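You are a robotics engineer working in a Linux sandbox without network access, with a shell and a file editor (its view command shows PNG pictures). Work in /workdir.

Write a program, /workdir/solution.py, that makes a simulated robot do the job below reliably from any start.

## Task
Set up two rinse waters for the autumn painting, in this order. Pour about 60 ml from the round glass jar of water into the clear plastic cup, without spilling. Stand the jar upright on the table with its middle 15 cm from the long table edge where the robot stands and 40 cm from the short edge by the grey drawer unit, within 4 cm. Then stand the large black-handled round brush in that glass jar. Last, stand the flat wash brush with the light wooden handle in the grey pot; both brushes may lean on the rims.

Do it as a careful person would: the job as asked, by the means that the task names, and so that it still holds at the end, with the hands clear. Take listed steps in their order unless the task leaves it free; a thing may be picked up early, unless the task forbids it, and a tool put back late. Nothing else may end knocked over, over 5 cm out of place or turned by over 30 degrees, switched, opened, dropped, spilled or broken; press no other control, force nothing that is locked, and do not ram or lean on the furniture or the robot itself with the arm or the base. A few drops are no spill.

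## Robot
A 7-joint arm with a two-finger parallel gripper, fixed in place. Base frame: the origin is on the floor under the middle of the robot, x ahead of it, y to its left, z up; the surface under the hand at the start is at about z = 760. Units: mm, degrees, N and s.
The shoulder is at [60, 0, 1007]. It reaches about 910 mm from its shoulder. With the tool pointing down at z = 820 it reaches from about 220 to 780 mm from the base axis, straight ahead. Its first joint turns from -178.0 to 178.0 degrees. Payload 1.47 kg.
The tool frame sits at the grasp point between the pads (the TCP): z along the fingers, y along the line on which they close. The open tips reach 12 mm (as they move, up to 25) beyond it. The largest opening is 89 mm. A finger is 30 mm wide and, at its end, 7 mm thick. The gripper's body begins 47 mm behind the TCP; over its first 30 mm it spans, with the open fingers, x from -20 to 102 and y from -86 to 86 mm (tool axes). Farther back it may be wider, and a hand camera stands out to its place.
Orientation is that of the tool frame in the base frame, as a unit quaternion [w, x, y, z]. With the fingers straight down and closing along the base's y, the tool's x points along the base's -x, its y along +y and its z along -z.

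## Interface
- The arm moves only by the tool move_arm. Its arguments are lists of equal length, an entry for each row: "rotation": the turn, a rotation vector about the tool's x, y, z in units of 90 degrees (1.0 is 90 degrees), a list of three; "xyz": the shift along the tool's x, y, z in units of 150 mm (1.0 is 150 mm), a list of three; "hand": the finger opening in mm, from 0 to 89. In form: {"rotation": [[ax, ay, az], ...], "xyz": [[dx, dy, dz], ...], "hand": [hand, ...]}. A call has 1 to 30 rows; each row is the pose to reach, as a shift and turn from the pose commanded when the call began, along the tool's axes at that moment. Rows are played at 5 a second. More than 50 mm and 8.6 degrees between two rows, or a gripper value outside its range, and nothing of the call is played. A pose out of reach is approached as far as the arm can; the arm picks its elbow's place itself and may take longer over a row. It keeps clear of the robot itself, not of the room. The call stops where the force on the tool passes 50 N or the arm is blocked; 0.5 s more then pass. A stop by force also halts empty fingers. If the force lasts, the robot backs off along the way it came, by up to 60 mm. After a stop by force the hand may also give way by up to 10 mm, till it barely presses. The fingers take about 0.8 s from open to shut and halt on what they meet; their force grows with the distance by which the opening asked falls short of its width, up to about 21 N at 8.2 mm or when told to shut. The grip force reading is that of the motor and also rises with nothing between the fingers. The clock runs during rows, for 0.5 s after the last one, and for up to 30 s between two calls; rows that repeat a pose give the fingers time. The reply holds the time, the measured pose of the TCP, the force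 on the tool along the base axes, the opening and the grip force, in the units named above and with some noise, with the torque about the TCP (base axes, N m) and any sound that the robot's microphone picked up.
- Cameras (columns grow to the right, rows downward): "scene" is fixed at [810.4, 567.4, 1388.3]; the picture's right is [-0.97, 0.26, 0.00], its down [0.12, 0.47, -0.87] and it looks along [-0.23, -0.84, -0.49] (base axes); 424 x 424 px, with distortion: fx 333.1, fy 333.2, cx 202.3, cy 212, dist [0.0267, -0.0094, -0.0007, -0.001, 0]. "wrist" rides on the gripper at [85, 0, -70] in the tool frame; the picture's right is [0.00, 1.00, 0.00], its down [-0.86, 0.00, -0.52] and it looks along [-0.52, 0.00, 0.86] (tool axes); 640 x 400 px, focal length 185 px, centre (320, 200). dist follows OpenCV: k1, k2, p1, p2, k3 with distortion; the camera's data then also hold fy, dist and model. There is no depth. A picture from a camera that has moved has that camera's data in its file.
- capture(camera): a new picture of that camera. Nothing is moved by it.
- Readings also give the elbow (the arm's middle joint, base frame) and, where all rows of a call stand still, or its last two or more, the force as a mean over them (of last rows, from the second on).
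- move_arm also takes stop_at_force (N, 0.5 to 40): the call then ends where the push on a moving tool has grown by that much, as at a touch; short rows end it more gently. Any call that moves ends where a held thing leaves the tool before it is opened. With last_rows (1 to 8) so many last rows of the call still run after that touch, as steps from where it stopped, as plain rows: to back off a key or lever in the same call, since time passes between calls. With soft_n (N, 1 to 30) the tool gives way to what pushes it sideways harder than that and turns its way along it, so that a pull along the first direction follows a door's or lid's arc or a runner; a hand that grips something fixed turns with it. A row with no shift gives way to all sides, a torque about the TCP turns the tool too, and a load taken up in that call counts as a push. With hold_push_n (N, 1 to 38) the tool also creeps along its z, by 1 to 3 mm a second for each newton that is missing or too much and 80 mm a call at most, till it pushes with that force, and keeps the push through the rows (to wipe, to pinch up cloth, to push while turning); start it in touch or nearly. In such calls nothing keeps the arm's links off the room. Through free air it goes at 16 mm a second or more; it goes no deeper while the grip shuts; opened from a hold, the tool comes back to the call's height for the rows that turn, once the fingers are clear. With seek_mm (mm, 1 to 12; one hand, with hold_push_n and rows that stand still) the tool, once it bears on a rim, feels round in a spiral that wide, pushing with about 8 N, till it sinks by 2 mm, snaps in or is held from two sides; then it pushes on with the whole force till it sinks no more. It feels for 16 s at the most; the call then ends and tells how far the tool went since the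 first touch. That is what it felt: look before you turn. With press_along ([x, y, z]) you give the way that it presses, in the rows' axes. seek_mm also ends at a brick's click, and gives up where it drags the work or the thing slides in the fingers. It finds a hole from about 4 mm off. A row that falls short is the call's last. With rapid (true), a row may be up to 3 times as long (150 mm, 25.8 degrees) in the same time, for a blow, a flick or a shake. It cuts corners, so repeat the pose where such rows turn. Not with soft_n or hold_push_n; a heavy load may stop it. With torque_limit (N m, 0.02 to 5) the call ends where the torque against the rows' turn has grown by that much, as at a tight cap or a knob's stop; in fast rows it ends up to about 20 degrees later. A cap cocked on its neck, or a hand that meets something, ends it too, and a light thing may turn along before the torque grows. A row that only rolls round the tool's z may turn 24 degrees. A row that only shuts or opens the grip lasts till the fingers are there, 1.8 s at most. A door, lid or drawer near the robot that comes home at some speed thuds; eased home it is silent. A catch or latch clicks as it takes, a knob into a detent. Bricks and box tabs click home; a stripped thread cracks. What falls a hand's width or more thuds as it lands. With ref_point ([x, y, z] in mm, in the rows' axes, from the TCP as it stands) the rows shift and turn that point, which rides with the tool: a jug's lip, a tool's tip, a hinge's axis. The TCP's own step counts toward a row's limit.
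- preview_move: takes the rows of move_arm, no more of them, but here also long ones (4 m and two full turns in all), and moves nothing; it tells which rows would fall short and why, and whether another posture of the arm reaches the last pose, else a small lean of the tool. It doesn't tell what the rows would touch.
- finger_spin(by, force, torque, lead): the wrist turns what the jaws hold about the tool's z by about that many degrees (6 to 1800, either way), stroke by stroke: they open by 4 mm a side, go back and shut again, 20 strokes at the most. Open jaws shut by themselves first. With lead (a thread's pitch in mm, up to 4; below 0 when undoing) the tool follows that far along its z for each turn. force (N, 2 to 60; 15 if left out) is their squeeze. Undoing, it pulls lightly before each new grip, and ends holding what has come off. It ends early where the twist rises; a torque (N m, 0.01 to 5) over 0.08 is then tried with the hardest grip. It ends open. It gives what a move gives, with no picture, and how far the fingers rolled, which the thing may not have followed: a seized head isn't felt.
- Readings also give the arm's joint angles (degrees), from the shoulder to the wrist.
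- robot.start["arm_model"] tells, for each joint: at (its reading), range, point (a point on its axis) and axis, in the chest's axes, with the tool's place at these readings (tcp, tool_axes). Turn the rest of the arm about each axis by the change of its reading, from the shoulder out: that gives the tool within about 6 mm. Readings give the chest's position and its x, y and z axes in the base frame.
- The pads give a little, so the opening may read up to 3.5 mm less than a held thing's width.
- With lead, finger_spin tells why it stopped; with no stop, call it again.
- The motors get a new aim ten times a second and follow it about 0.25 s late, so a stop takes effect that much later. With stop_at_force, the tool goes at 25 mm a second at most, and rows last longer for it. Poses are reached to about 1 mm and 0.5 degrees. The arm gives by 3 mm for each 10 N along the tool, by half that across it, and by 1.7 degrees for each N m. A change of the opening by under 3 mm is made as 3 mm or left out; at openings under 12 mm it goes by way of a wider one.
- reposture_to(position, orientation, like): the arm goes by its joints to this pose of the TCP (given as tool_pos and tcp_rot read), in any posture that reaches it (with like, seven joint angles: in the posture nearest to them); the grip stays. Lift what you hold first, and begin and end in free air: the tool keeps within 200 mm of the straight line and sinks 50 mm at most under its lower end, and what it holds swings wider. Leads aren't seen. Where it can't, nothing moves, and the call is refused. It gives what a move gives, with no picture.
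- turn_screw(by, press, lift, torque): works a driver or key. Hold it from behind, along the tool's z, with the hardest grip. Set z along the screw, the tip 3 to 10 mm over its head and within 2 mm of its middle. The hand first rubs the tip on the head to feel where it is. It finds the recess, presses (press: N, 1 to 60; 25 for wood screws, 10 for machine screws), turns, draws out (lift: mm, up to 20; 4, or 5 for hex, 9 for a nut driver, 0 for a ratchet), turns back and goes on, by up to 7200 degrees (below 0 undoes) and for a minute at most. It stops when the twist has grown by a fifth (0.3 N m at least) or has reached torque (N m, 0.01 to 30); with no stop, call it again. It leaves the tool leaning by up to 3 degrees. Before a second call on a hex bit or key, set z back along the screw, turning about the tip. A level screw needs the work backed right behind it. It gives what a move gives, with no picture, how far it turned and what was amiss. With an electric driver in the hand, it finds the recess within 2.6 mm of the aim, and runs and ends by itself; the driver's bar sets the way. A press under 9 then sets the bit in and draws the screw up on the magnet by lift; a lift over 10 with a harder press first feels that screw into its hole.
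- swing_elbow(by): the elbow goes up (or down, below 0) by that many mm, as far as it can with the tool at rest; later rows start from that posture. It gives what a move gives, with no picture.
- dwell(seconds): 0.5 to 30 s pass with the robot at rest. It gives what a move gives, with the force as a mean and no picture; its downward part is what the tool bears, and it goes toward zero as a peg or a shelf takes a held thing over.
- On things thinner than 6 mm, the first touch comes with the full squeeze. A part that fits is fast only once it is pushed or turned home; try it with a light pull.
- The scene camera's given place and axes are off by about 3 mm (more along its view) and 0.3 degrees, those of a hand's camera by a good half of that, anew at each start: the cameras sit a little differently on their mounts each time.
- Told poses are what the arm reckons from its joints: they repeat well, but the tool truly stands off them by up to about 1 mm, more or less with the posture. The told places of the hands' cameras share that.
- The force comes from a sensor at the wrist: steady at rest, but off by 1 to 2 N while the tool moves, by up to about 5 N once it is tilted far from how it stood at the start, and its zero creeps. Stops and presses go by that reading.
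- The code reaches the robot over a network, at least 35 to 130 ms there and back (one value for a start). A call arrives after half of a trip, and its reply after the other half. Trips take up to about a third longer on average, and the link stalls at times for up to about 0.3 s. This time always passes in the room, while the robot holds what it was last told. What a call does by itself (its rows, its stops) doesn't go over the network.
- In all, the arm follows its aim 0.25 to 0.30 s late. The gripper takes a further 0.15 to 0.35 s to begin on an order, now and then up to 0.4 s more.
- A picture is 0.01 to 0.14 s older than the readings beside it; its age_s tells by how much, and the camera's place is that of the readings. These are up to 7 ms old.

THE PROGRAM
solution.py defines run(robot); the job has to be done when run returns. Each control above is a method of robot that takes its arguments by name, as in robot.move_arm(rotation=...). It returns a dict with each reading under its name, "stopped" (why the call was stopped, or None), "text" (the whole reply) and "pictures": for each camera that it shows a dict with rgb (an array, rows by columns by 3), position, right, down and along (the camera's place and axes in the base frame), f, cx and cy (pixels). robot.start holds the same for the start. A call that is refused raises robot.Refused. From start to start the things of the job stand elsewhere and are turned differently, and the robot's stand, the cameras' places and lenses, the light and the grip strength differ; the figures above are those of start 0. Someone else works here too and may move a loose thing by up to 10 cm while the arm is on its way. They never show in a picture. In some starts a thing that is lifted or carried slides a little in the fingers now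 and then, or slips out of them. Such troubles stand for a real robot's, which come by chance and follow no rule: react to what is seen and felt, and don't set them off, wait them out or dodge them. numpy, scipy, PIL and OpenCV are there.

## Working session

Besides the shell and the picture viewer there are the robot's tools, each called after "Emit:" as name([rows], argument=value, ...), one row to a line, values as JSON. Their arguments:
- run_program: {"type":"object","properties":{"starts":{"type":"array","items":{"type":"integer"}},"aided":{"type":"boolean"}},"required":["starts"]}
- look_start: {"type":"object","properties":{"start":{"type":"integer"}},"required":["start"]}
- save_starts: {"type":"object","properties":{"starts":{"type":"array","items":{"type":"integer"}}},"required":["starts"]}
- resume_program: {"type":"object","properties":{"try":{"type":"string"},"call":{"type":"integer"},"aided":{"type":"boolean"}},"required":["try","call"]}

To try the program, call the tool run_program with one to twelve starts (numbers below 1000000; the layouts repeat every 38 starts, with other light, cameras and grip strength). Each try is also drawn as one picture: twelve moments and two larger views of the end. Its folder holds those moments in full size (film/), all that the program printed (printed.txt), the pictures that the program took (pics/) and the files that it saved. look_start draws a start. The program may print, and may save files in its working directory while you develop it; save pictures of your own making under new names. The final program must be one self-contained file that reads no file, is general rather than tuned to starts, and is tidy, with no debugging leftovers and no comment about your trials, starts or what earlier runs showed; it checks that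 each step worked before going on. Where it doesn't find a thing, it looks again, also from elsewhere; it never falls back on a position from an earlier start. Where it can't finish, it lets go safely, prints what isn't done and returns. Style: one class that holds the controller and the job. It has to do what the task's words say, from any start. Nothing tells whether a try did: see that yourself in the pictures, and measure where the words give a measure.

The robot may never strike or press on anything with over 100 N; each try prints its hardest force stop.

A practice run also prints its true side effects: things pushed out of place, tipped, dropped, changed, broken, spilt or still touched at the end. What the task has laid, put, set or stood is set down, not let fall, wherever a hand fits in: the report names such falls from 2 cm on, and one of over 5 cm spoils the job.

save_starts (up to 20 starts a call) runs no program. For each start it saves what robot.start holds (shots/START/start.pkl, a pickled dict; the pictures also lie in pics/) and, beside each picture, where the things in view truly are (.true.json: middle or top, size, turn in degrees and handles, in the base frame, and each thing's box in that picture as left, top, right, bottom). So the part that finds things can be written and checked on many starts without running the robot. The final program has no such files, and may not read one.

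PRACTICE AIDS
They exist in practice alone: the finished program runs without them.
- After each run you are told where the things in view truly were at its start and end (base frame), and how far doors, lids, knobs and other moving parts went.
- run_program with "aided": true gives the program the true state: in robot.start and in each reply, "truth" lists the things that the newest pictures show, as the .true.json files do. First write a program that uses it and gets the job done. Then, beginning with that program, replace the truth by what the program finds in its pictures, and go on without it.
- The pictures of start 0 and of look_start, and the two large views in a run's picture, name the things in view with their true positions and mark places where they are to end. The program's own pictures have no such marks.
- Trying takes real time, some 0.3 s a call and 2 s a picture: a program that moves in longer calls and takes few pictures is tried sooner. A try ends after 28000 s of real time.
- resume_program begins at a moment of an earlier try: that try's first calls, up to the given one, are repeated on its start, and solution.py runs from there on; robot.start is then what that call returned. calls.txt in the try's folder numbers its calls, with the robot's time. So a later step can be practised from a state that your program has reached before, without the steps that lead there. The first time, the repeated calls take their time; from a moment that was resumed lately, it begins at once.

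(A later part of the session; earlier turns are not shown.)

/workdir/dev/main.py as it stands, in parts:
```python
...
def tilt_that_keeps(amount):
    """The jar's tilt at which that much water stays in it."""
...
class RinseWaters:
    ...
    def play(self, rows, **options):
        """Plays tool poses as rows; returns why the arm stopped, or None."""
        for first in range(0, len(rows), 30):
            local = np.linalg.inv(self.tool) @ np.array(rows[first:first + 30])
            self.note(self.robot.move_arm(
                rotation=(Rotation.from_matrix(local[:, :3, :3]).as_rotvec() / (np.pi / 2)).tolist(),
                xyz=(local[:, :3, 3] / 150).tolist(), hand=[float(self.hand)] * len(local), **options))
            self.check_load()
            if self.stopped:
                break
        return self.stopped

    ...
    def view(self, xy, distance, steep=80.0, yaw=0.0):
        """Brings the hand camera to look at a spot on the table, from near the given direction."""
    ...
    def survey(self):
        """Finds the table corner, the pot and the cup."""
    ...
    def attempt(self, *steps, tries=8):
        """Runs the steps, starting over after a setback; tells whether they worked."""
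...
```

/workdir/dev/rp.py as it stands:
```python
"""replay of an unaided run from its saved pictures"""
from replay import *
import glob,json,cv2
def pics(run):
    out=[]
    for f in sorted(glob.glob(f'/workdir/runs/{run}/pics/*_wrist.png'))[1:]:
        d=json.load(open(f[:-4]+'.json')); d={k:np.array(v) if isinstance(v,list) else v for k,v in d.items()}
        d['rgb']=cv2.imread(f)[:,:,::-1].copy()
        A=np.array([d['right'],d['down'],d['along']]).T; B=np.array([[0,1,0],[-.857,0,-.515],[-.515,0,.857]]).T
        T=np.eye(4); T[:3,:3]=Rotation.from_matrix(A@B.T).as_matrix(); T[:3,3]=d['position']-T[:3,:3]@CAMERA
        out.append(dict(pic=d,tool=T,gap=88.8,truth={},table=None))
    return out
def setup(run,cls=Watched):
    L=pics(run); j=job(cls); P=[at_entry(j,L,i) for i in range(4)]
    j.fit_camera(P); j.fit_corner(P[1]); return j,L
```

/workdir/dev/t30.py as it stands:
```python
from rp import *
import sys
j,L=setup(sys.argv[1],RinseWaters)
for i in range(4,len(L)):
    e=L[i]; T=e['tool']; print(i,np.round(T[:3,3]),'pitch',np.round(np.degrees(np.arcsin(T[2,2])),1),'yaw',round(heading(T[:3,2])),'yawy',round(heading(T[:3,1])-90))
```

View /workdir/m.png

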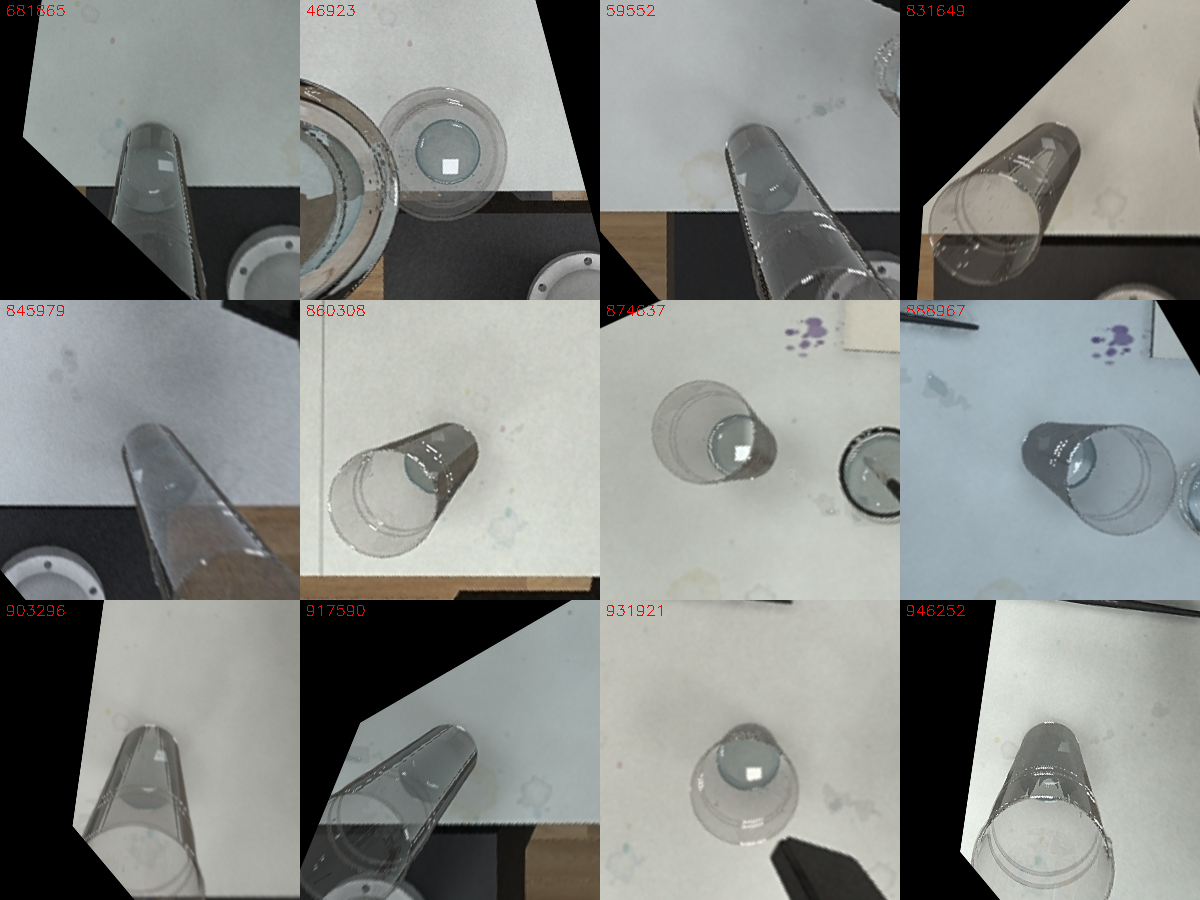

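View /workdir/m2.png

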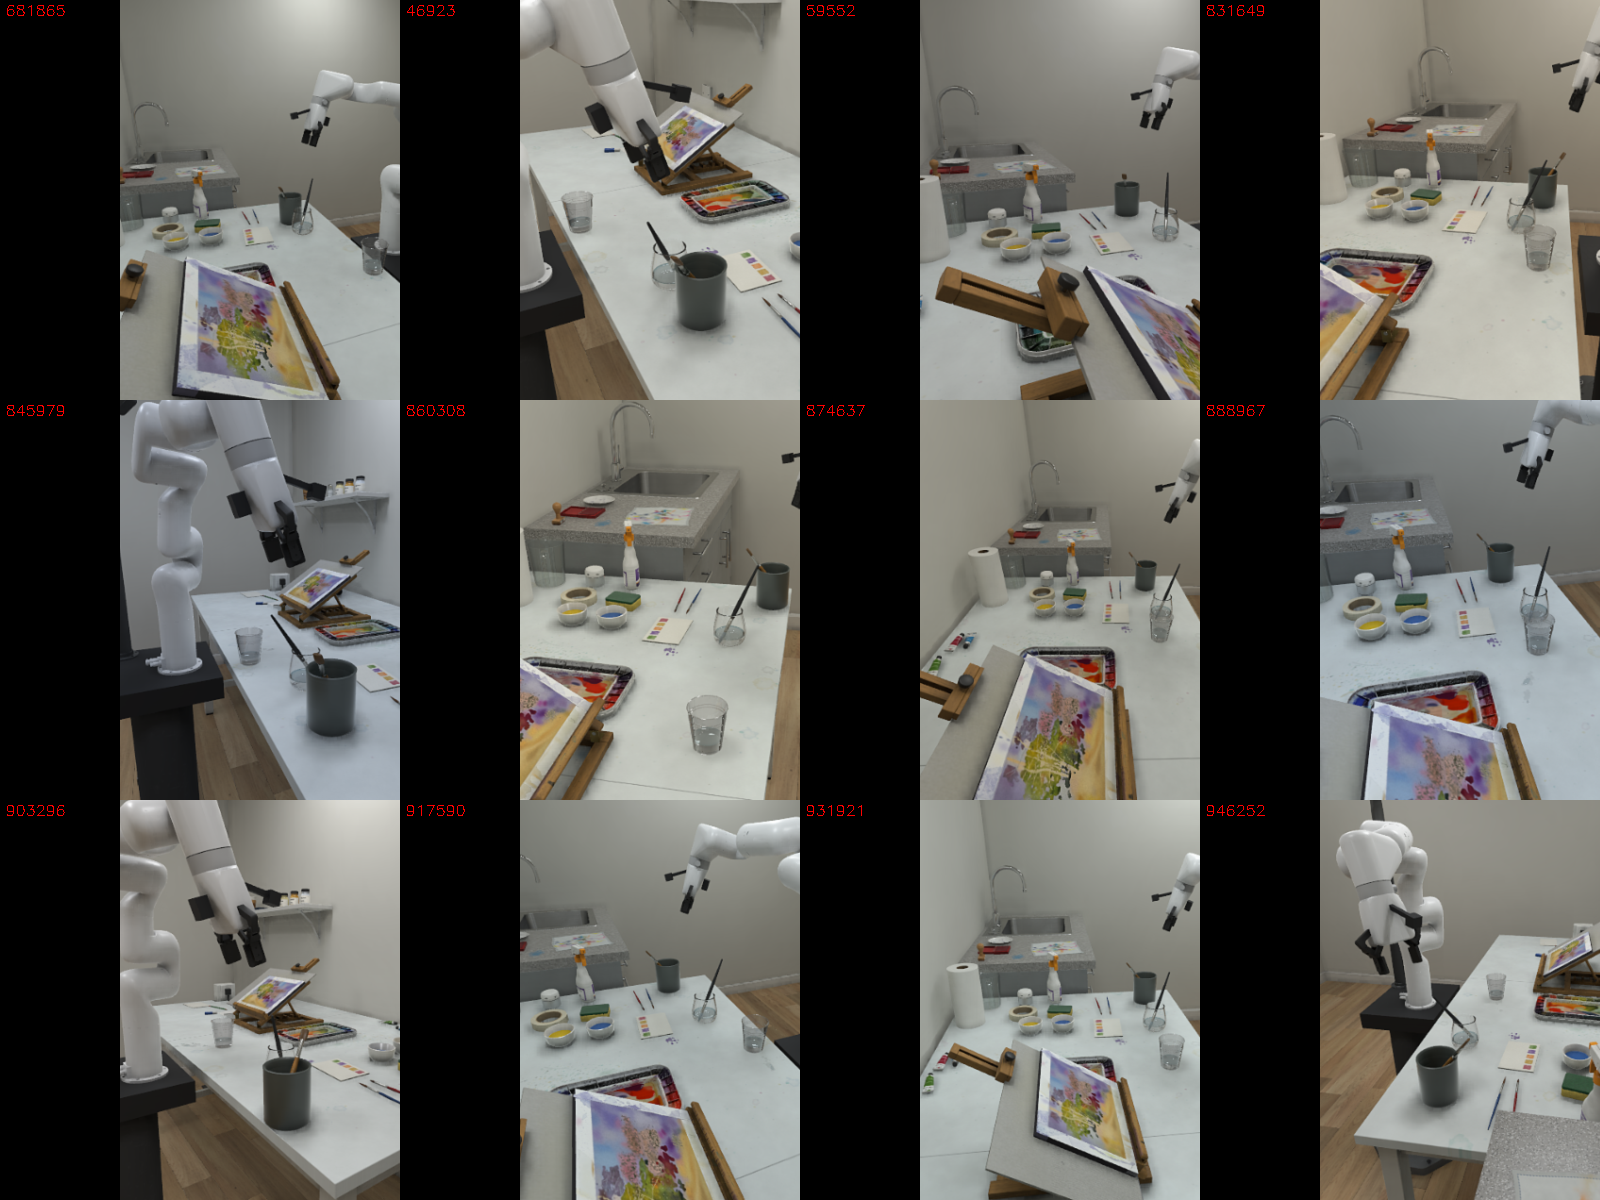

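Emit:
run_program(starts=[960580,974908,989236,11400,23561,35722,48379,61149,73312,85473,97635,109797])

```text
start 960580: the program ran to its end; ended at 202 s after 106 calls; force stops 0; side effects: none; picture: runs/029_start960580/film.png
truly, at the start (base frame, mm): glass water jar middle [930.0, 24.0, 808.0], turned 40.0 degrees; clear plastic cup middle [354.0, 230.0, 808.0], turned 61.0 degrees; painting table front top [325.0, 380.0, 760.0], turned -90.0 degrees; large round brush middle [517.0, 225.0, 766.0], turned 82.0 degrees; flat wash brush middle [599.0, -374.0, 766.0], turned -78.0 degrees; grey brush pot middle [253.0, -310.0, 820.0], turned 122.0 degrees; autumn painting middle [648.0, 497.0, 898.0], turned -90.0 degrees; easel frame middle [654.0, 484.0, 887.0], turned to 33.2 degrees (shut 33.0, open 60.0); easel top clamp middle [806.0, 482.0, 1006.0], slid to -0.0 (shut 0.0, open 85.0); grey drawing board middle [678.0, 551.0, 908.0], turned -90.0 degrees; mixing tray middle [682.0, 197.0, 771.0], turned -91.0 degrees; paint palette middle [688.0, 194.0, 771.0], turned -91.0 degrees
truly, at the end (base frame, mm): glass water jar middle [338.0, -109.0, 808.0], turned 149.0 degrees; clear plastic cup middle [354.0, 230.0, 808.0], turned 61.0 degrees; painting table front top [325.0, 380.0, 760.0], turned -90.0 degrees; large round brush middle [320.0, -136.0, 866.0], turned 61.0 degrees; flat wash brush middle [232.0, -307.0, 854.0], turned -179.0 degrees; grey brush pot middle [253.0, -310.0, 820.0], turned 123.0 degrees
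truly, parts that move: easel frame turns from 33 (shut) to 60 (open) degrees: 33.2 at the start, 33.2 to 33.2 on the way, 33.2 at the end; easel top clamp slides from 0 (shut) to 85 (open) mm: -0 at the start, -0 to -0 on the way, -0 at the end; water spray bottle trigger turns from 0 (shut) to 20 (open) degrees: -0 at the start, -0 to -0 on the way, -0 at the end; easel prop turns from 0 (shut) to -30 (open) degrees: 0.2 at the start, 0.2 to 0.2 on the way, 0.2 at the end; dial turns from 0 (shut) to 355 (open) degrees: 0 at the start, 0 to 0 on the way, 0 at the end; top studio unit drawer slides from 0 (shut) to 475 (open) mm: 0 at the start, 0 to 0 on the way, 0 at the end
Done, with about 61 ml in the cup.

start 974908: the program ran to its end; ended at 271 s after 127 calls; force stops 0; side effects: none; picture: runs/029_start974908/film.png
truly, at the start (base frame, mm): glass water jar middle [937.0, 50.0, 808.0], turned 138.0 degrees; clear plastic cup middle [348.0, 177.0, 808.0], turned 134.0 degrees; painting table front top [325.0, 380.0, 760.0], turned -90.0 degrees; large round brush middle [517.0, 225.0, 766.0], turned 82.0 degrees; flat wash brush middle [607.0, -328.0, 766.0], turned -84.0 degrees; grey brush pot middle [278.0, -299.0, 820.0], turned 155.0 degrees; colour swatch panel middle [520.0, -140.0, 762.0], turned -93.0 degrees
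truly, at the end (base frame, mm): glass water jar middle [338.0, -112.0, 808.0], turned -109.0 degrees; clear plastic cup middle [348.0, 177.0, 808.0], turned 134.0 degrees; painting table front top [325.0, 380.0, 760.0], turned -90.0 degrees; large round brush middle [316.0, -134.0, 865.0], turned 46.0 degrees; flat wash brush middle [258.0, -309.0, 854.0], turned -150.0 degrees; grey brush pot middle [276.0, -299.0, 820.0], turned 156.0 degrees
truly, parts that move: easel top clamp slides from 0 (shut) to 85 (open) mm: -0 at the start, -0 to -0 on the way, -0 at the end; water spray bottle trigger turns from 0 (shut) to 20 (open) degrees: -0 at the start, -0 to -0 on the way, -0 at the end; easel frame turns from 33 (shut) to 60 (open) degrees: 33.2 at the start, 33.2 to 33.2 on the way, 33.2 at the end; easel prop turns from 0 (shut) to -30 (open) degrees: 0.2 at the start, 0.2 to 0.2 on the way, 0.2 at the end; dial turns from 0 (shut) to 355 (open) degrees: 0 at the start, 0 to 0 on the way, 0 at the end
Setback: the jar left the fingers
Done, with about 59 ml in the cup.

start 989236: the program ran to its end; ended at 306 s after 160 calls; force stops 0; side effects: none; picture: runs/029_start989236/film.png
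truly, at the start (base frame, mm): glass water jar middle [930.0, -58.0, 808.0], turned 40.0 degrees; clear plastic cup middle [336.0, -30.0, 808.0], turned 14.0 degrees; painting table front top [325.0, 280.0, 760.0], turned -90.0 degrees; large round brush middle [517.0, 125.0, 766.0], turned 82.0 degrees; flat wash brush middle [595.0, -445.0, 766.0], turned 103.0 degrees; grey brush pot middle [257.0, -430.0, 820.0], turned 59.0 degrees
truly, at the end (base frame, mm): glass water jar middle [339.0, -213.0, 808.0], turned 117.0 degrees; clear plastic cup middle [336.0, -30.0, 808.0], turned 14.0 degrees; large round brush middle [316.0, -235.0, 865.0], turned 45.0 degrees; flat wash brush middle [279.0, -428.0, 854.0], turned 14.0 degrees; grey brush pot middle [259.0, -431.0, 820.0], turned 62.0 degrees
truly, parts that move: water spray bottle trigger turns from 0 (shut) to 20 (open) degrees: -0 at the start, -0 to -0 on the way, -0 at the end; easel frame turns from 33 (shut) to 60 (open) degrees: 33.2 at the start, 33.2 to 33.2 on the way, 33.2 at the end; easel top clamp slides from 0 (shut) to 85 (open) mm: -0 at the start, -0 to -0 on the way, -0 at the end; easel prop turns from 0 (shut) to -30 (open) degrees: 0.2 at the start, 0.2 to 0.2 on the way, 0.2 at the end; dial turns from 0 (shut) to 355 (open) degrees: 0 at the start, 0 to 0 on the way, 0 at the end
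Setback: the round brush left the fingers
Setback: the round brush is not where it was
Setback: the flat brush left the fingers
Done, with about 61 ml in the cup.

start 11400: the program ran to its end; ended at 202 s after 107 calls; force stops 0; side effects: none; picture: runs/029_start11400/film.png
truly, at the start (base frame, mm): glass water jar middle [943.0, 16.0, 808.0], turned 151.0 degrees; clear plastic cup middle [377.0, -277.0, 808.0], turned -123.0 degrees; painting table front top [325.0, 80.0, 760.0], turned -90.0 degrees; large round brush middle [517.0, -75.0, 766.0], turned 82.0 degrees; flat wash brush middle [580.0, -650.0, 766.0], turned 86.0 degrees; grey brush pot middle [328.0, -712.0, 820.0], turned 7.0 degrees; colour swatch panel middle [520.0, -440.0, 762.0], turned -93.0 degrees
truly, at the end (base frame, mm): glass water jar middle [337.0, -412.0, 808.0], turned 126.0 degrees; clear plastic cup middle [377.0, -277.0, 808.0], turned -123.0 degrees; painting table front top [325.0, 80.0, 760.0], turned -90.0 degrees; large round brush middle [316.0, -435.0, 865.0], turned 47.0 degrees; flat wash brush middle [347.0, -719.0, 854.0], turned -16.0 degrees; grey brush pot middle [328.0, -712.0, 820.0], turned 7.0 degrees; rigger brush middle [490.0, -650.0, 763.0], turned 88.0 degrees; fine round brush middle [535.0, -650.0, 763.0], turned 93.0 degrees
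truly, parts that move: easel top clamp slides from 0 (shut) to 85 (open) mm: -0 at the start, -0 to -0 on the way, -0 at the end; easel prop turns from 0 (shut) to -30 (open) degrees: 0.2 at the start, 0.2 to 0.2 on the way, 0.2 at the end; easel frame turns from 33 (shut) to 60 (open) degrees: 33.2 at the start, 33.2 to 33.2 on the way, 33.2 at the end; water spray bottle trigger turns from 0 (shut) to 20 (open) degrees: -0 at the start, -0 to -0 on the way, -0 at the end; dial turns from 0 (shut) to 355 (open) degrees: 0 at the start, 0 to 0 on the way, 0 at the end
Done, with about 60 ml in the cup.

start 23561: the program ran to its end; ended at 402 s after 174 calls; force stops 0; side effects: none; picture: runs/029_start23561/film.png
truly, at the start (base frame, mm): glass water jar middle [787.0, -150.0, 808.0], turned -8.0 degrees; clear plastic cup middle [268.0, -50.0, 808.0], turned 116.0 degrees; painting table front top [325.0, 230.0, 760.0], turned -90.0 degrees; large round brush middle [517.0, 75.0, 766.0], turned 82.0 degrees; flat wash brush middle [448.0, -417.0, 766.0], turned -89.0 degrees; grey brush pot middle [285.0, -416.0, 820.0], turned 102.0 degrees; autumn painting middle [648.0, 347.0, 898.0], turned -90.0 degrees; easel frame middle [654.0, 334.0, 887.0], turned to 33.2 degrees (shut 33.0, open 60.0); grey drawing board middle [678.0, 401.0, 908.0], turned -90.0 degrees
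truly, at the end (base frame, mm): glass water jar middle [339.0, -259.0, 808.0], turned 114.0 degrees; clear plastic cup middle [268.0, -50.0, 808.0], turned 116.0 degrees; painting table front top [325.0, 230.0, 760.0], turned -90.0 degrees; large round brush middle [316.0, -280.0, 866.0], turned 45.0 degrees; flat wash brush middle [272.0, -432.0, 854.0], turned -135.0 degrees; grey brush pot middle [285.0, -416.0, 820.0], turned 102.0 degrees
truly, parts that move: easel frame turns from 33 (shut) to 60 (open) degrees: 33.2 at the start, 33.2 to 33.2 on the way, 33.2 at the end; water spray bottle trigger turns from 0 (shut) to 20 (open) degrees: -0 at the start, -0 to -0 on the way, -0 at the end; easel top clamp slides from 0 (shut) to 85 (open) mm: -0 at the start, -0 to -0 on the way, -0 at the end; dial turns from 0 (shut) to 355 (open) degrees: 0 at the start, 0 to 0 on the way, 0 at the end
Setback: the jar slid too far in the fingers
Setback: no clear way was found
Done, with about 60 ml in the cup.

start 35722: the program ran to its end; ended at 218 s after 106 calls; force stops 0; side effects: none; picture: runs/029_start35722/film.png
truly, at the start (base frame, mm): glass water jar middle [764.0, -199.0, 808.0], turned 20.0 degrees; clear plastic cup middle [474.0, 86.0, 808.0], turned 140.0 degrees; painting table front top [375.0, 180.0, 760.0], turned -90.0 degrees; large round brush middle [567.0, 25.0, 766.0], turned 82.0 degrees; flat wash brush middle [648.0, -551.0, 766.0], turned 104.0 degrees; grey brush pot middle [306.0, -446.0, 820.0], turned -104.0 degrees
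truly, at the end (base frame, mm): glass water jar middle [390.0, -313.0, 808.0], turned -105.0 degrees; clear plastic cup middle [474.0, 86.0, 808.0], turned 140.0 degrees; painting table front top [375.0, 180.0, 760.0], turned -90.0 degrees; large round brush middle [369.0, -336.0, 865.0], turned 46.0 degrees; flat wash brush middle [288.0, -455.0, 854.0], turned -151.0 degrees; grey brush pot middle [306.0, -446.0, 820.0], turned -104.0 degrees
truly, parts that move: water spray bottle trigger turns from 0 (shut) to 20 (open) degrees: -0 at the start, -0 to -0 on the way, -0 at the end; easel frame turns from 33 (shut) to 60 (open) degrees: 33.2 at the start, 33.2 to 33.2 on the way, 33.2 at the end; dial turns from 0 (shut) to 355 (open) degrees: 0 at the start, 0 to 0 on the way, 0 at the end
Done, with about 60 ml in the cup.

start 48379: the program ran to its end; ended at 219 s after 105 calls; force stops 0; side effects: none; picture: runs/029_start48379/film.png
truly, at the start (base frame, mm): glass water jar middle [903.0, -209.0, 808.0], turned 34.0 degrees; clear plastic cup middle [356.0, 127.0, 808.0], turned -164.0 degrees; painting table front top [325.0, 180.0, 760.0], turned -90.0 degrees; large round brush middle [517.0, 25.0, 766.0], turned 82.0 degrees; flat wash brush middle [580.0, -550.0, 766.0], turned 86.0 degrees; grey brush pot middle [338.0, -617.0, 820.0], turned 163.0 degrees; colour swatch panel middle [520.0, -340.0, 762.0], turned -93.0 degrees
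truly, at the end (base frame, mm): glass water jar middle [339.0, -308.0, 808.0], turned 108.0 degrees; clear plastic cup middle [356.0, 127.0, 808.0], turned -164.0 degrees; painting table front top [325.0, 180.0, 760.0], turned -90.0 degrees; large round brush middle [316.0, -329.0, 866.0], turned 45.0 degrees; flat wash brush middle [362.0, -619.0, 854.0], turned 0.0 degrees; grey brush pot middle [342.0, -619.0, 820.0], turned 166.0 degrees; rigger brush middle [490.0, -550.0, 763.0], turned 88.0 degrees
truly, parts that move: water spray bottle trigger turns from 0 (shut) to 20 (open) degrees: -0 at the start, -0 to -0 on the way, -0 at the end; easel frame turns from 33 (shut) to 60 (open) degrees: 33.2 at the start, 33.2 to 33.2 on the way, 33.2 at the end; easel prop turns from 0 (shut) to -30 (open) degrees: 0.2 at the start, 0.2 to 0.2 on the way, 0.2 at the end; easel top clamp slides from 0 (shut) to 85 (open) mm: -0 at the start, -0 to -0 on the way, -0 at the end; dial turns from 0 (shut) to 355 (open) degrees: 0 at the start, 0 to 0 on the way, 0 at the end
Done, with about 60 ml in the cup.

start 61149: the program ran to its end; ended at 223 s after 106 calls; force stops 0; side effects: none; picture: runs/029_start61149/film.png
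truly, at the start (base frame, mm): glass water jar middle [777.0, 65.0, 808.0], turned -116.0 degrees; clear plastic cup middle [330.0, 197.0, 808.0], turned -44.0 degrees; painting table front top [375.0, 430.0, 760.0], turned -90.0 degrees; large round brush middle [567.0, 275.0, 766.0], turned 82.0 degrees; flat wash brush middle [631.0, -363.0, 766.0], turned -87.0 degrees; grey brush pot middle [458.0, -196.0, 820.0], turned -84.0 degrees; rigger brush middle [540.0, -300.0, 763.0], turned 88.0 degrees; colour swatch panel middle [570.0, -90.0, 762.0], turned -93.0 degrees; fine round brush middle [585.0, -300.0, 763.0], turned 93.0 degrees; water spray bottle trigger middle [759.0, -351.0, 940.0], turned to -0.0 degrees (shut 0.0, open 20.0)
truly, at the end (base frame, mm): glass water jar middle [391.0, -63.0, 808.0], turned -58.0 degrees; clear plastic cup middle [330.0, 197.0, 808.0], turned -44.0 degrees; painting table front top [375.0, 430.0, 760.0], turned -90.0 degrees; large round brush middle [381.0, -93.0, 865.0], turned 75.0 degrees; flat wash brush middle [463.0, -174.0, 856.0], turned -105.0 degrees; grey brush pot middle [458.0, -196.0, 820.0], turned -84.0 degrees; rigger brush middle [540.0, -300.0, 763.0], turned 88.0 degrees; colour swatch panel middle [570.0, -90.0, 762.0], turned -93.0 degrees; fine round brush middle [585.0, -300.0, 763.0], turned 93.0 degrees
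truly, parts that move: water spray bottle trigger turns from 0 (shut) to 20 (open) degrees: -0 at the start, -0 to -0 on the way, -0 at the end; easel frame turns from 33 (shut) to 60 (open) degrees: 33.2 at the start, 33.2 to 33.2 on the way, 33.2 at the end; easel top clamp slides from 0 (shut) to 85 (open) mm: -0 at the start, -0 to -0 on the way, -0 at the end; dial turns from 0 (shut) to 355 (open) degrees: 0 at the start, 0 to 0 on the way, 0 at the end
Done, with about 60 ml in the cup.

start 73312: the program ran to its end; ended at 227 s after 107 calls; force stops 0; side effects: none; picture: runs/029_start73312/film.png
truly, at the start (base frame, mm): glass water jar middle [958.0, -8.0, 808.0], turned -129.0 degrees; clear plastic cup middle [318.0, 10.0, 808.0], turned 72.0 degrees; painting table front top [325.0, 180.0, 760.0], turned -90.0 degrees; large round brush middle [517.0, 25.0, 766.0], turned 82.0 degrees; flat wash brush middle [580.0, -550.0, 766.0], turned 86.0 degrees; grey brush pot middle [366.0, -608.0, 820.0], turned 11.0 degrees
truly, at the end (base frame, mm): glass water jar middle [341.0, -307.0, 808.0], turned -113.0 degrees; clear plastic cup middle [318.0, 10.0, 808.0], turned 72.0 degrees; painting table front top [325.0, 180.0, 760.0], turned -90.0 degrees; large round brush middle [318.0, -329.0, 866.0], turned 46.0 degrees; flat wash brush middle [387.0, -608.0, 854.0], turned -1.0 degrees; grey brush pot middle [367.0, -609.0, 820.0], turned 12.0 degrees; rigger brush middle [490.0, -550.0, 763.0], turned 88.0 degrees; fine round brush middle [535.0, -550.0, 763.0], turned 93.0 degrees
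truly, parts that move: easel top clamp slides from 0 (shut) to 85 (open) mm: -0 at the start, -0 to -0 on the way, -0 at the end; easel frame turns from 33 (shut) to 60 (open) degrees: 33.2 at the start, 33.2 to 33.2 on the way, 33.2 at the end; easel prop turns from 0 (shut) to -30 (open) degrees: 0.2 at the start, 0.2 to 0.2 on the way, 0.2 at the end; water spray bottle trigger turns from 0 (shut) to 20 (open) degrees: -0 at the start, -0 to -0 on the way, -0 at the end; dial turns from 0 (shut) to 355 (open) degrees: 0 at the start, 0 to 0 on the way, 0 at the end
Done, with about 60 ml in the cup.

start 85473: the program ran to its end; ended at 273 s after 132 calls; force stops 0; side effects: none; picture: runs/029_start85473/film.png
truly, at the start (base frame, mm): glass water jar middle [915.0, -173.0, 808.0], turned 130.0 degrees; clear plastic cup middle [295.0, 102.0, 808.0], turned -99.0 degrees; painting table front top [325.0, 230.0, 760.0], turned -90.0 degrees; large round brush middle [517.0, 75.0, 766.0], turned 82.0 degrees; flat wash brush middle [597.0, -476.0, 766.0], turned -89.0 degrees; grey brush pot middle [271.0, -529.0, 820.0], turned 37.0 degrees
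truly, at the end (base frame, mm): glass water jar middle [338.0, -258.0, 808.0], turned -174.0 degrees; clear plastic cup middle [295.0, 102.0, 808.0], turned -99.0 degrees; painting table front top [325.0, 230.0, 760.0], turned -90.0 degrees; large round brush middle [315.0, -280.0, 866.0], turned 46.0 degrees; flat wash brush middle [254.0, -541.0, 854.0], turned -149.0 degrees; grey brush pot middle [271.0, -529.0, 820.0], turned 37.0 degrees
truly, parts that move: dial turns from 0 (shut) to 355 (open) degrees: 0 at the start, 0 to 0 on the way, 0 at the end; easel frame turns from 33 (shut) to 60 (open) degrees: 33.2 at the start, 33.2 to 33.2 on the way, 33.2 at the end; easel top clamp slides from 0 (shut) to 85 (open) mm: -0 at the start, -0 to -0 on the way, -0 at the end; easel prop turns from 0 (shut) to -30 (open) degrees: 0.2 at the start, 0.2 to 0.2 on the way, 0.2 at the end; water spray bottle trigger turns from 0 (shut) to 20 (open) degrees: -0 at the start, -0 to -0 on the way, -0 at the end
Setback: the flat brush left the fingers
Done, with about 61 ml in the cup.

start 97635: the program ran to its end; ended at 209 s after 106 calls; force stops 0; side effects: none; picture: runs/029_start97635/film.png
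truly, at the start (base frame, mm): glass water jar middle [940.0, -112.0, 808.0], turned 38.0 degrees; clear plastic cup middle [389.0, -190.0, 808.0], turned -2.0 degrees; painting table front top [325.0, 180.0, 760.0], turned -90.0 degrees; large round brush middle [517.0, 25.0, 766.0], turned 82.0 degrees; flat wash brush middle [447.0, -696.0, 766.0], turned -1.0 degrees; grey brush pot middle [242.0, -613.0, 820.0], turned -80.0 degrees
truly, at the end (base frame, mm): glass water jar middle [338.0, -314.0, 808.0], turned 97.0 degrees; clear plastic cup middle [389.0, -190.0, 808.0], turned -2.0 degrees; painting table front top [325.0, 180.0, 760.0], turned -90.0 degrees; large round brush middle [310.0, -330.0, 866.0], turned 29.0 degrees; flat wash brush middle [229.0, -629.0, 854.0], turned 46.0 degrees; grey brush pot middle [242.0, -613.0, 820.0], turned -80.0 degrees
truly, parts that move: easel top clamp slides from 0 (shut) to 85 (open) mm: -0 at the start, -0 to -0 on the way, -0 at the end; easel frame turns from 33 (shut) to 60 (open) degrees: 33.2 at the start, 33.2 to 33.2 on the way, 33.2 at the end; water spray bottle trigger turns from 0 (shut) to 20 (open) degrees: -0 at the start, -0 to -0 on the way, -0 at the end
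Done, with about 60 ml in the cup.

start 109797: the program ran to its end; ended at 224 s after 109 calls; force stops 0; side effects: none; picture: runs/029_start109797/film.png
truly, at the start (base frame, mm): glass water jar middle [716.0, -281.0, 808.0], turned 79.0 degrees; clear plastic cup middle [242.0, -175.0, 808.0], turned 65.0 degrees; painting table front top [325.0, 130.0, 760.0], turned -90.0 degrees; large round brush middle [517.0, -25.0, 766.0], turned 82.0 degrees; flat wash brush middle [580.0, -600.0, 766.0], turned 86.0 degrees; grey brush pot middle [325.0, -563.0, 820.0], turned -121.0 degrees
truly, at the end (base frame, mm): glass water jar middle [340.0, -360.0, 808.0], turned -2.0 degrees; clear plastic cup middle [242.0, -175.0, 808.0], turned 65.0 degrees; painting table front top [325.0, 130.0, 760.0], turned -90.0 degrees; large round brush middle [318.0, -383.0, 865.0], turned 46.0 degrees; flat wash brush middle [345.0, -564.0, 854.0], turned 0.0 degrees; grey brush pot middle [325.0, -563.0, 820.0], turned -121.0 degrees; rigger brush middle [490.0, -600.0, 763.0], turned 88.0 degrees
truly, parts that move: water spray bottle trigger turns from 0 (shut) to 20 (open) degrees: -0 at the start, -0 to -0 on the way, -0 at the end; easel frame turns from 33 (shut) to 60 (open) degrees: 33.2 at the start, 33.2 to 33.2 on the way, 33.2 at the end; easel top clamp slides from 0 (shut) to 85 (open) mm: -0 at the start, -0 to -0 on the way, -0 at the end; easel prop turns from 0 (shut) to -30 (open) degrees: 0.2 at the start, 0.2 to 0.2 on the way, 0.2 at the end; dial turns from 0 (shut) to 355 (open) degrees: 0 at the start, 0 to 0 on the way, 0 at the end
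Setback: the arm fell short of its aim
Done, with about 62 ml in the cup.
```

```bash
cd /workdir/dev; python3 t34.py 029 "{960580:(354,230),974908:(348,177),989236:(336,-30),11400:(377,-277),23561:(268,-50),35722:(474,86),48379:(356,127),61149:(330,197),73312:(318,10),85473:(295,102),97635:(389,-190),109797:(242,-175)}"; python3 t30.py 029_start109797 | tail -18; cut -c1-60 ../runs/029_start109797/calls.txt | sed -n '20,110p' | sed 's/ s / /; s/move_arm/m/; s/capture/C/' | tr '\n' ';'; python3 -c "
import cv2; a=cv2.imread('/workdir/m2.png'); import numpy as np
a=np.hstack([a[:,400*k+120:400*k+400] for k in range(4)]); b=cv2.imread('/workdir/m.png'); cv2.imwrite('/workdir/m2.png',a); cv2.imwrite('/workdir/m.png',cv2.resize(b,None,fx=.75,fy=.75,interpolation=cv2.INTER_AREA))"
```

```text
029_start960580 [(10, None), (11, None), (12, 44), (13, 62)]
029_start974908 [(15, None), (16, None), (17, 44), (18, 60)]
029_start989236 [(10, None), (13, None), (14, None), (15, 41), (16, 62)]
029_start11400 [(10, None), (11, None), (12, 44), (13, 62)]
029_start23561 [(10, None), (13, None), (14, None), (15, 46), (29, 47), (30, 45), (31, 48), (34, 51), (35, 48), (36, 54), (37, 59)]
029_start35722 [(10, None), (11, None), (12, 45), (13, 60)]
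029_start48379 [(10, None), (11, None), (12, 42), (13, 60)]
029_start61149 [(10, None), (11, None), (12, 44), (13, 61)]
029_start73312 [(10, None), (11, None), (12, 42), (13, 61)]
029_start85473 [(11, None), (14, 0), (15, None), (16, 52), (17, 62)]
029_start97635 [(10, None), (11, None), (12, 45), (13, 62)]
029_start109797 [(11, None), (12, None), (14, 62)]
14 [ 259. -115.  921.] pitch -77.2 yaw -104 yawy 75
15 [ 342. -354.  967.] pitch -27.3 yaw -105 yawy 75
16 [ 342. -354.  967.] pitch -27.3 yaw -105 yawy 75
17 [ 357. -295. 1008.] pitch -30.9 yaw -105 yawy 75
18 [ 384.  -58. 1027.] pitch -67.0 yaw -1 yawy -180
19 [510. -76. 911.] pitch -89.5 yaw -136 yawy -98
20 [509. -80. 815.] pitch -89.6 yaw -108 yawy -98
21 [ 410. -397. 1030.] pitch -61.8 yaw -135 yawy -135
22 [ 317. -385. 1048.] pitch -17.0 yaw -135 yawy -135
23 [ 311. -390.  937.] pitch -27.0 yaw -135 yawy -135
24 [ 246. -359. 1106.] pitch -71.9 yaw 0 yawy -180
25 [ 303. -589. 1063.] pitch -49.4 yaw 0 yawy -180
26 [ 569. -507.  913.] pitch -79.0 yaw -93 yawy 86
27 [ 586. -532.  818.] pitch -79.2 yaw -93 yawy 86
28 [ 296. -488. 1051.] pitch -72.8 yaw 0 yawy 0
29 [ 375. -565. 1062.] pitch -33.8 yaw 0 yawy 0
30 [ 368. -565.  931.] pitch -44.0 yaw 0 yawy 0
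31 [ 233. -565. 1106.] pitch -72.2 yaw 0 yawy -180
20 63.5 m;21 65.2 m;22 65.2 C;23 67.0 m;24 69.7 m;25 75.5 m;26 75.6 C;27 78.9 m;28 78.9 C;29 83.0 m;30 83.1 C;31 85.1 m;32 85.2 C;33 87.0 m;34 91.9 m;35 92.8 m;36 92.9 C;37 94.3 m;38 99.5 m;39 100.3 m;40 100.3 C;41 104.2 m;42 105.7 m;43 108.3 m;44 108.3 C;45 111.6 m;46 111.7 C;47 114.2 m;48 116.8 m;49 117.9 m;50 119.5 m;51 120.7 m;52 120.8 C;53 121.9 m;54 125.9 m;55 126.0 C;56 128.2 m;57 129.7 m;58 134.6 reposture_to;59 136.0 m;60 136.0 C;61 137.8 m;62 137.9 C;63 139.6 m;64 140.6 m;65 141.9 m;66 143.8 m;67 145.0 m;68 147.8 m;69 150.7 m;70 150.8 C;71 153.4 m;72 153.5 C;73 155.8 m;74 155.9 C;75 157.9 m;76 159.1 m;77 161.3 m;78 163.3 m;79 165.0 m;80 168.7 m;81 168.8 C;82 172.7 m;83 172.8 C;84 175.6 m;85 179.1 reposture_to;86 181.1 m;87 181.1 C;88 183.8 m;89 183.9 C;90 186.3 m;91 188.1 m;92 189.3 m;93 190.3 m;94 191.5 m;95 194.7 m;96 198.3 m;97 198.4 C;98 201.5 m;99 201.5 C;100 204.5 m;101 204.6 C;102 207.2 m;103 208.5 m;104 209.9 m;105 211.5 m;106 212.9 m;107 217.2 m;108 223.7 reposture_to;109 223.7 C;
```

View /workdir/m2.png

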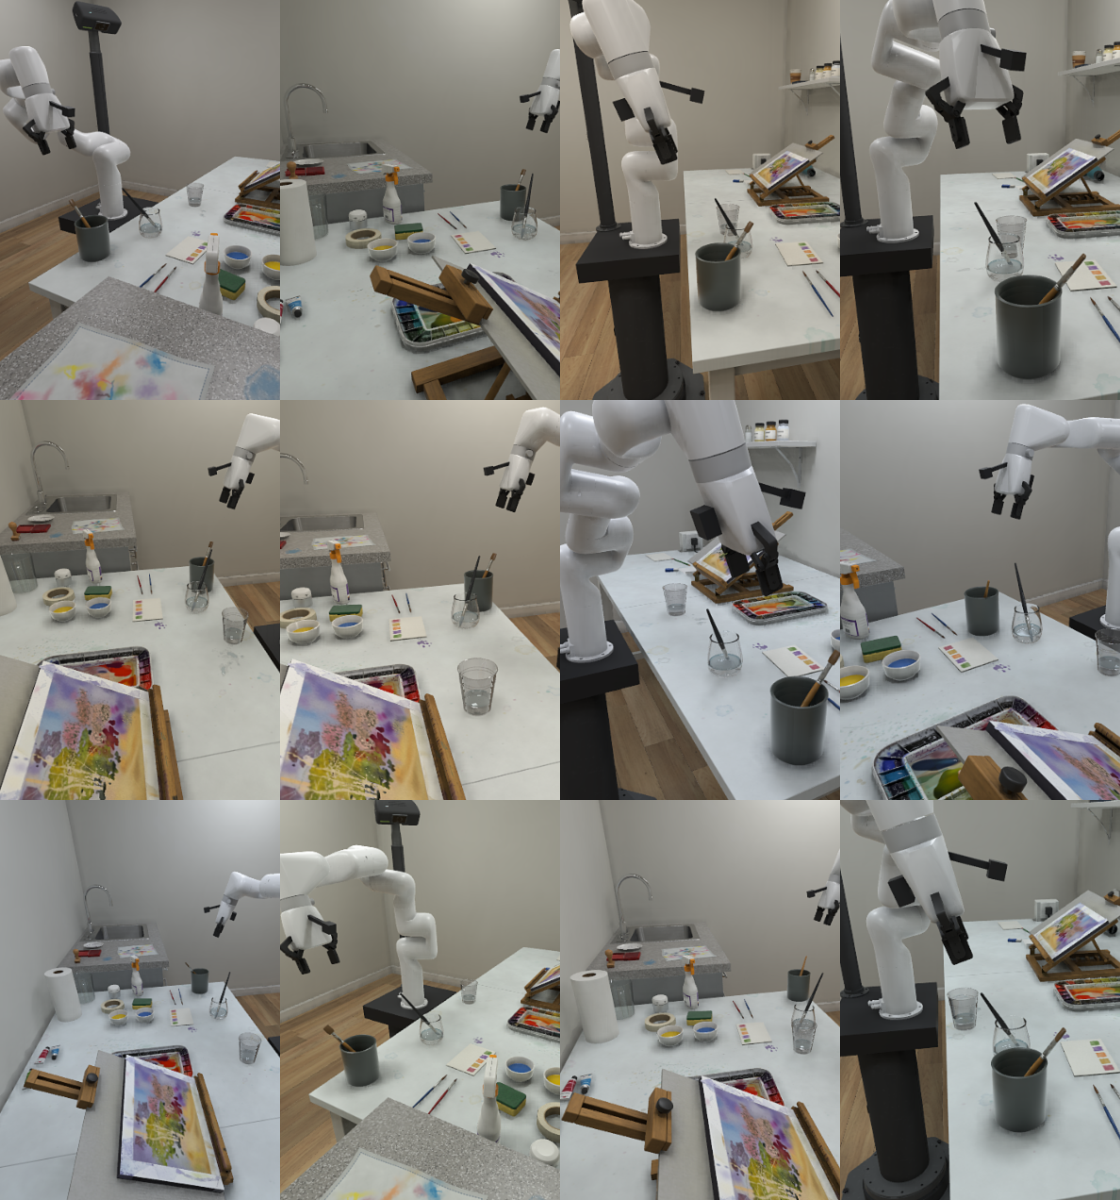

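View /workdir/m.png

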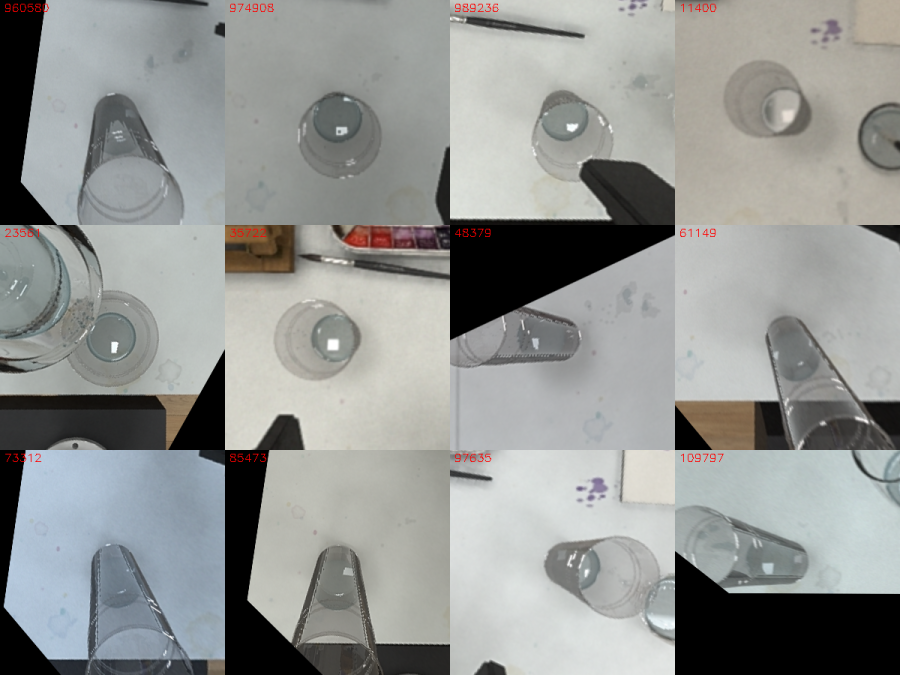

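```bash
cd /workdir; cat > solution.py <<'EOF'
import sys; sys.path.insert(0,'/workdir/dev')
import numpy as np, main
from main import *
class T(RinseWaters):
    n=0
    def dosed(s): return s.n>=s.N+1
    def water_in_cup(s,p):
        r=super().water_in_cup(p); print('cup',r and round(r,1)); return r
    def next_tilt(s):
        s.n+=1
        if s.n==1: t=super().next_tilt(); s.base=s.in_jar
        else: t=tilt_that_keeps(s.in_jar-14)
        print(' tilt %.1f in_jar %.1f standing %.1f'%(t,s.in_jar,tilt_that_keeps(s.in_jar))); return t
def run(robot):
    j=T(robot); x=robot.start['truth']; j.N=None
    j.survey(); cy=j.place['cup'][1]; j.N=3 if cy<0 else 8
    j.attempt(j.fill_cup); j.attempt(j.park_jar); j.view(j.place['cup'],380)
EOF
```

```text
(no output)
```

Emit:
run_program(starts=[23561,48379,888967,960580], aided=true)

```text
start 23561: the program ran to its end; ended at 209 s after 83 calls; force stops 0; side effects: none; picture: runs/030_start23561/film.png
truly, at the start (base frame, mm): glass water jar middle [787.0, -150.0, 808.0], turned -8.0 degrees; clear plastic cup middle [268.0, -50.0, 808.0], turned 116.0 degrees; painting table front top [325.0, 230.0, 760.0], turned -90.0 degrees; large round brush middle [517.0, 75.0, 766.0], turned 82.0 degrees; flat wash brush middle [448.0, -417.0, 766.0], turned -89.0 degrees; grey brush pot middle [285.0, -416.0, 820.0], turned 102.0 degrees; autumn painting middle [648.0, 347.0, 898.0], turned -90.0 degrees; easel frame middle [654.0, 334.0, 887.0], turned to 33.2 degrees (shut 33.0, open 60.0); grey drawing board middle [678.0, 401.0, 908.0], turned -90.0 degrees
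truly, at the end (base frame, mm): glass water jar middle [341.0, -259.0, 808.0], turned -92.0 degrees; clear plastic cup middle [268.0, -50.0, 808.0], turned 116.0 degrees; painting table front top [325.0, 230.0, 760.0], turned -90.0 degrees; large round brush middle [517.0, 75.0, 766.0], turned 82.0 degrees; flat wash brush middle [448.0, -417.0, 766.0], turned -89.0 degrees; grey brush pot middle [285.0, -416.0, 820.0], turned 102.0 degrees
truly, parts that move: easel frame turns from 33 (shut) to 60 (open) degrees: 33.2 at the start, 33.2 to 33.2 on the way, 33.2 at the end; water spray bottle trigger turns from 0 (shut) to 20 (open) degrees: -0 at the start, -0 to -0 on the way, -0 at the end
Setback: the jar left the fingers
cup None
 tilt 72.6 in_jar 155.5 standing 63.5
cup 40.1
 tilt 72.1 in_jar 115.4 standing 69.7
cup 49.9
 tilt 73.8 in_jar 105.6 standing 71.3
cup 59.1
 tilt 75.4 in_jar 96.4 standing 72.9
cup 65.9

start 48379: the program ran to its end; ended at 397 s after 177 calls; force stops 0; side effects: none; picture: runs/030_start48379/film.png
truly, at the start (base frame, mm): glass water jar middle [903.0, -209.0, 808.0], turned 34.0 degrees; clear plastic cup middle [356.0, 127.0, 808.0], turned -164.0 degrees; painting table front top [325.0, 180.0, 760.0], turned -90.0 degrees; large round brush middle [517.0, 25.0, 766.0], turned 82.0 degrees; flat wash brush middle [580.0, -550.0, 766.0], turned 86.0 degrees; grey brush pot middle [338.0, -617.0, 820.0], turned 163.0 degrees; colour swatch panel middle [520.0, -340.0, 762.0], turned -93.0 degrees
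truly, at the end (base frame, mm): glass water jar middle [339.0, -306.0, 808.0], turned 106.0 degrees; clear plastic cup middle [356.0, 127.0, 808.0], turned -164.0 degrees; painting table front top [325.0, 180.0, 760.0], turned -90.0 degrees; large round brush middle [517.0, 25.0, 766.0], turned 82.0 degrees; flat wash brush middle [580.0, -550.0, 766.0], turned 86.0 degrees; grey brush pot middle [338.0, -617.0, 820.0], turned 163.0 degrees
truly, parts that move: water spray bottle trigger turns from 0 (shut) to 20 (open) degrees: -0 at the start, -0 to -0 on the way, -0 at the end; easel frame turns from 33 (shut) to 60 (open) degrees: 33.2 at the start, 33.2 to 33.2 on the way, 33.2 at the end; easel prop turns from 0 (shut) to -30 (open) degrees: 0.2 at the start, 0.2 to 0.2 on the way, 0.2 at the end; easel top clamp slides from 0 (shut) to 85 (open) mm: -0 at the start, -0 to -0 on the way, -0 at the end
Setback: the jar slid too far in the fingers
Setback: the jar slid too far in the fingers
cup None
 tilt 73.4 in_jar 150.2 standing 64.3
cup 44.9
cup 44.1
 tilt 73.7 in_jar 106.1 standing 71.2
cup 54.4
cup 51.0
 tilt 74.9 in_jar 99.2 standing 72.4
cup 68.6
 tilt 78.2 in_jar 81.6 standing 75.6
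cup 77.2
 tilt 79.9 in_jar 73.1 standing 77.2
cup 84.9
 tilt 81.5 in_jar 65.3 standing 78.7
cup 92.4
 tilt 83.2 in_jar 57.8 standing 80.2
cup 94.3
 tilt 83.6 in_jar 55.9 standing 80.6
cup 96.8
 tilt 84.2 in_jar 53.5 standing 81.1
cup 98.2

start 888967: the program ran to its end; ended at 133 s after 60 calls; force stops 0; side effects: none; picture: runs/030_start888967/film.png
truly, at the start (base frame, mm): glass water jar middle [771.0, -171.0, 808.0], turned 94.0 degrees; clear plastic cup middle [379.0, -113.0, 808.0], turned -173.0 degrees; painting table front top [325.0, 230.0, 760.0], turned -90.0 degrees; large round brush middle [517.0, 75.0, 766.0], turned 82.0 degrees; flat wash brush middle [580.0, -500.0, 766.0], turned 86.0 degrees; grey brush pot middle [373.0, -571.0, 820.0], turned 161.0 degrees; mixing tray middle [682.0, 47.0, 771.0], turned -91.0 degrees
truly, at the end (base frame, mm): glass water jar middle [340.0, -265.0, 808.0], turned -159.0 degrees; clear plastic cup middle [379.0, -113.0, 808.0], turned -173.0 degrees; painting table front top [325.0, 230.0, 760.0], turned -90.0 degrees; large round brush middle [517.0, 75.0, 766.0], turned 82.0 degrees; flat wash brush middle [580.0, -500.0, 766.0], turned 86.0 degrees; grey brush pot middle [373.0, -571.0, 820.0], turned 161.0 degrees; colour swatch panel middle [520.0, -290.0, 762.0], turned -93.0 degrees
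truly, parts that move: easel frame turns from 33 (shut) to 60 (open) degrees: 33.2 at the start, 33.2 to 33.2 on the way, 33.2 at the end; water spray bottle trigger turns from 0 (shut) to 20 (open) degrees: -0 at the start, -0 to -0 on the way, -0 at the end; dial turns from 0 (shut) to 355 (open) degrees: 0 at the start, 0 to 0 on the way, 0 at the end
cup None
 tilt 72.6 in_jar 155.5 standing 63.5
cup 43.1
 tilt 72.6 in_jar 112.3 standing 70.2
cup 54.8
 tilt 74.6 in_jar 100.7 standing 72.2
cup 63.1
 tilt 76.1 in_jar 92.4 standing 73.6
cup 71.4

start 960580: the program ran to its end; ended at 187 s after 86 calls; force stops 0; side effects: none; picture: runs/030_start960580/film.png
truly, at the start (base frame, mm): glass water jar middle [930.0, 24.0, 808.0], turned 40.0 degrees; clear plastic cup middle [354.0, 230.0, 808.0], turned 61.0 degrees; painting table front top [325.0, 380.0, 760.0], turned -90.0 degrees; large round brush middle [517.0, 225.0, 766.0], turned 82.0 degrees; flat wash brush middle [599.0, -374.0, 766.0], turned -78.0 degrees; grey brush pot middle [253.0, -310.0, 820.0], turned 122.0 degrees; autumn painting middle [648.0, 497.0, 898.0], turned -90.0 degrees; easel frame middle [654.0, 484.0, 887.0], turned to 33.2 degrees (shut 33.0, open 60.0); easel top clamp middle [806.0, 482.0, 1006.0], slid to -0.0 (shut 0.0, open 85.0); grey drawing board middle [678.0, 551.0, 908.0], turned -90.0 degrees; mixing tray middle [682.0, 197.0, 771.0], turned -91.0 degrees; paint palette middle [688.0, 194.0, 771.0], turned -91.0 degrees
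truly, at the end (base frame, mm): glass water jar middle [336.0, -111.0, 808.0], turned 149.0 degrees; clear plastic cup middle [354.0, 230.0, 808.0], turned 61.0 degrees; painting table front top [325.0, 380.0, 760.0], turned -90.0 degrees; large round brush middle [517.0, 225.0, 766.0], turned 82.0 degrees; flat wash brush middle [599.0, -374.0, 766.0], turned -78.0 degrees; grey brush pot middle [253.0, -310.0, 820.0], turned 122.0 degrees
truly, parts that move: easel frame turns from 33 (shut) to 60 (open) degrees: 33.2 at the start, 33.2 to 33.2 on the way, 33.2 at the end; easel top clamp slides from 0 (shut) to 85 (open) mm: -0 at the start, -0 to -0 on the way, -0 at the end; water spray bottle trigger turns from 0 (shut) to 20 (open) degrees: -0 at the start, -0 to -0 on the way, -0 at the end
cup None
 tilt 72.9 in_jar 153.4 standing 63.8
cup 44.8
 tilt 73.2 in_jar 108.6 standing 70.8
cup 57.9
 tilt 75.6 in_jar 95.5 standing 73.1
cup 67.1
 tilt 77.3 in_jar 86.3 standing 74.7
cup 74.4
 tilt 78.7 in_jar 79.0 standing 76.0
cup 78.2
 tilt 79.5 in_jar 75.2 standing 76.8
cup 86.8
 tilt 81.3 in_jar 66.6 standing 78.4
cup 92.3
 tilt 82.5 in_jar 61.1 standing 79.5
cup 93.3
 tilt 82.7 in_jar 60.1 standing 79.7
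cup 98.6
```

```bash
cd /workdir; cp dev/main.py solution.py
```

```text
(no output)
```

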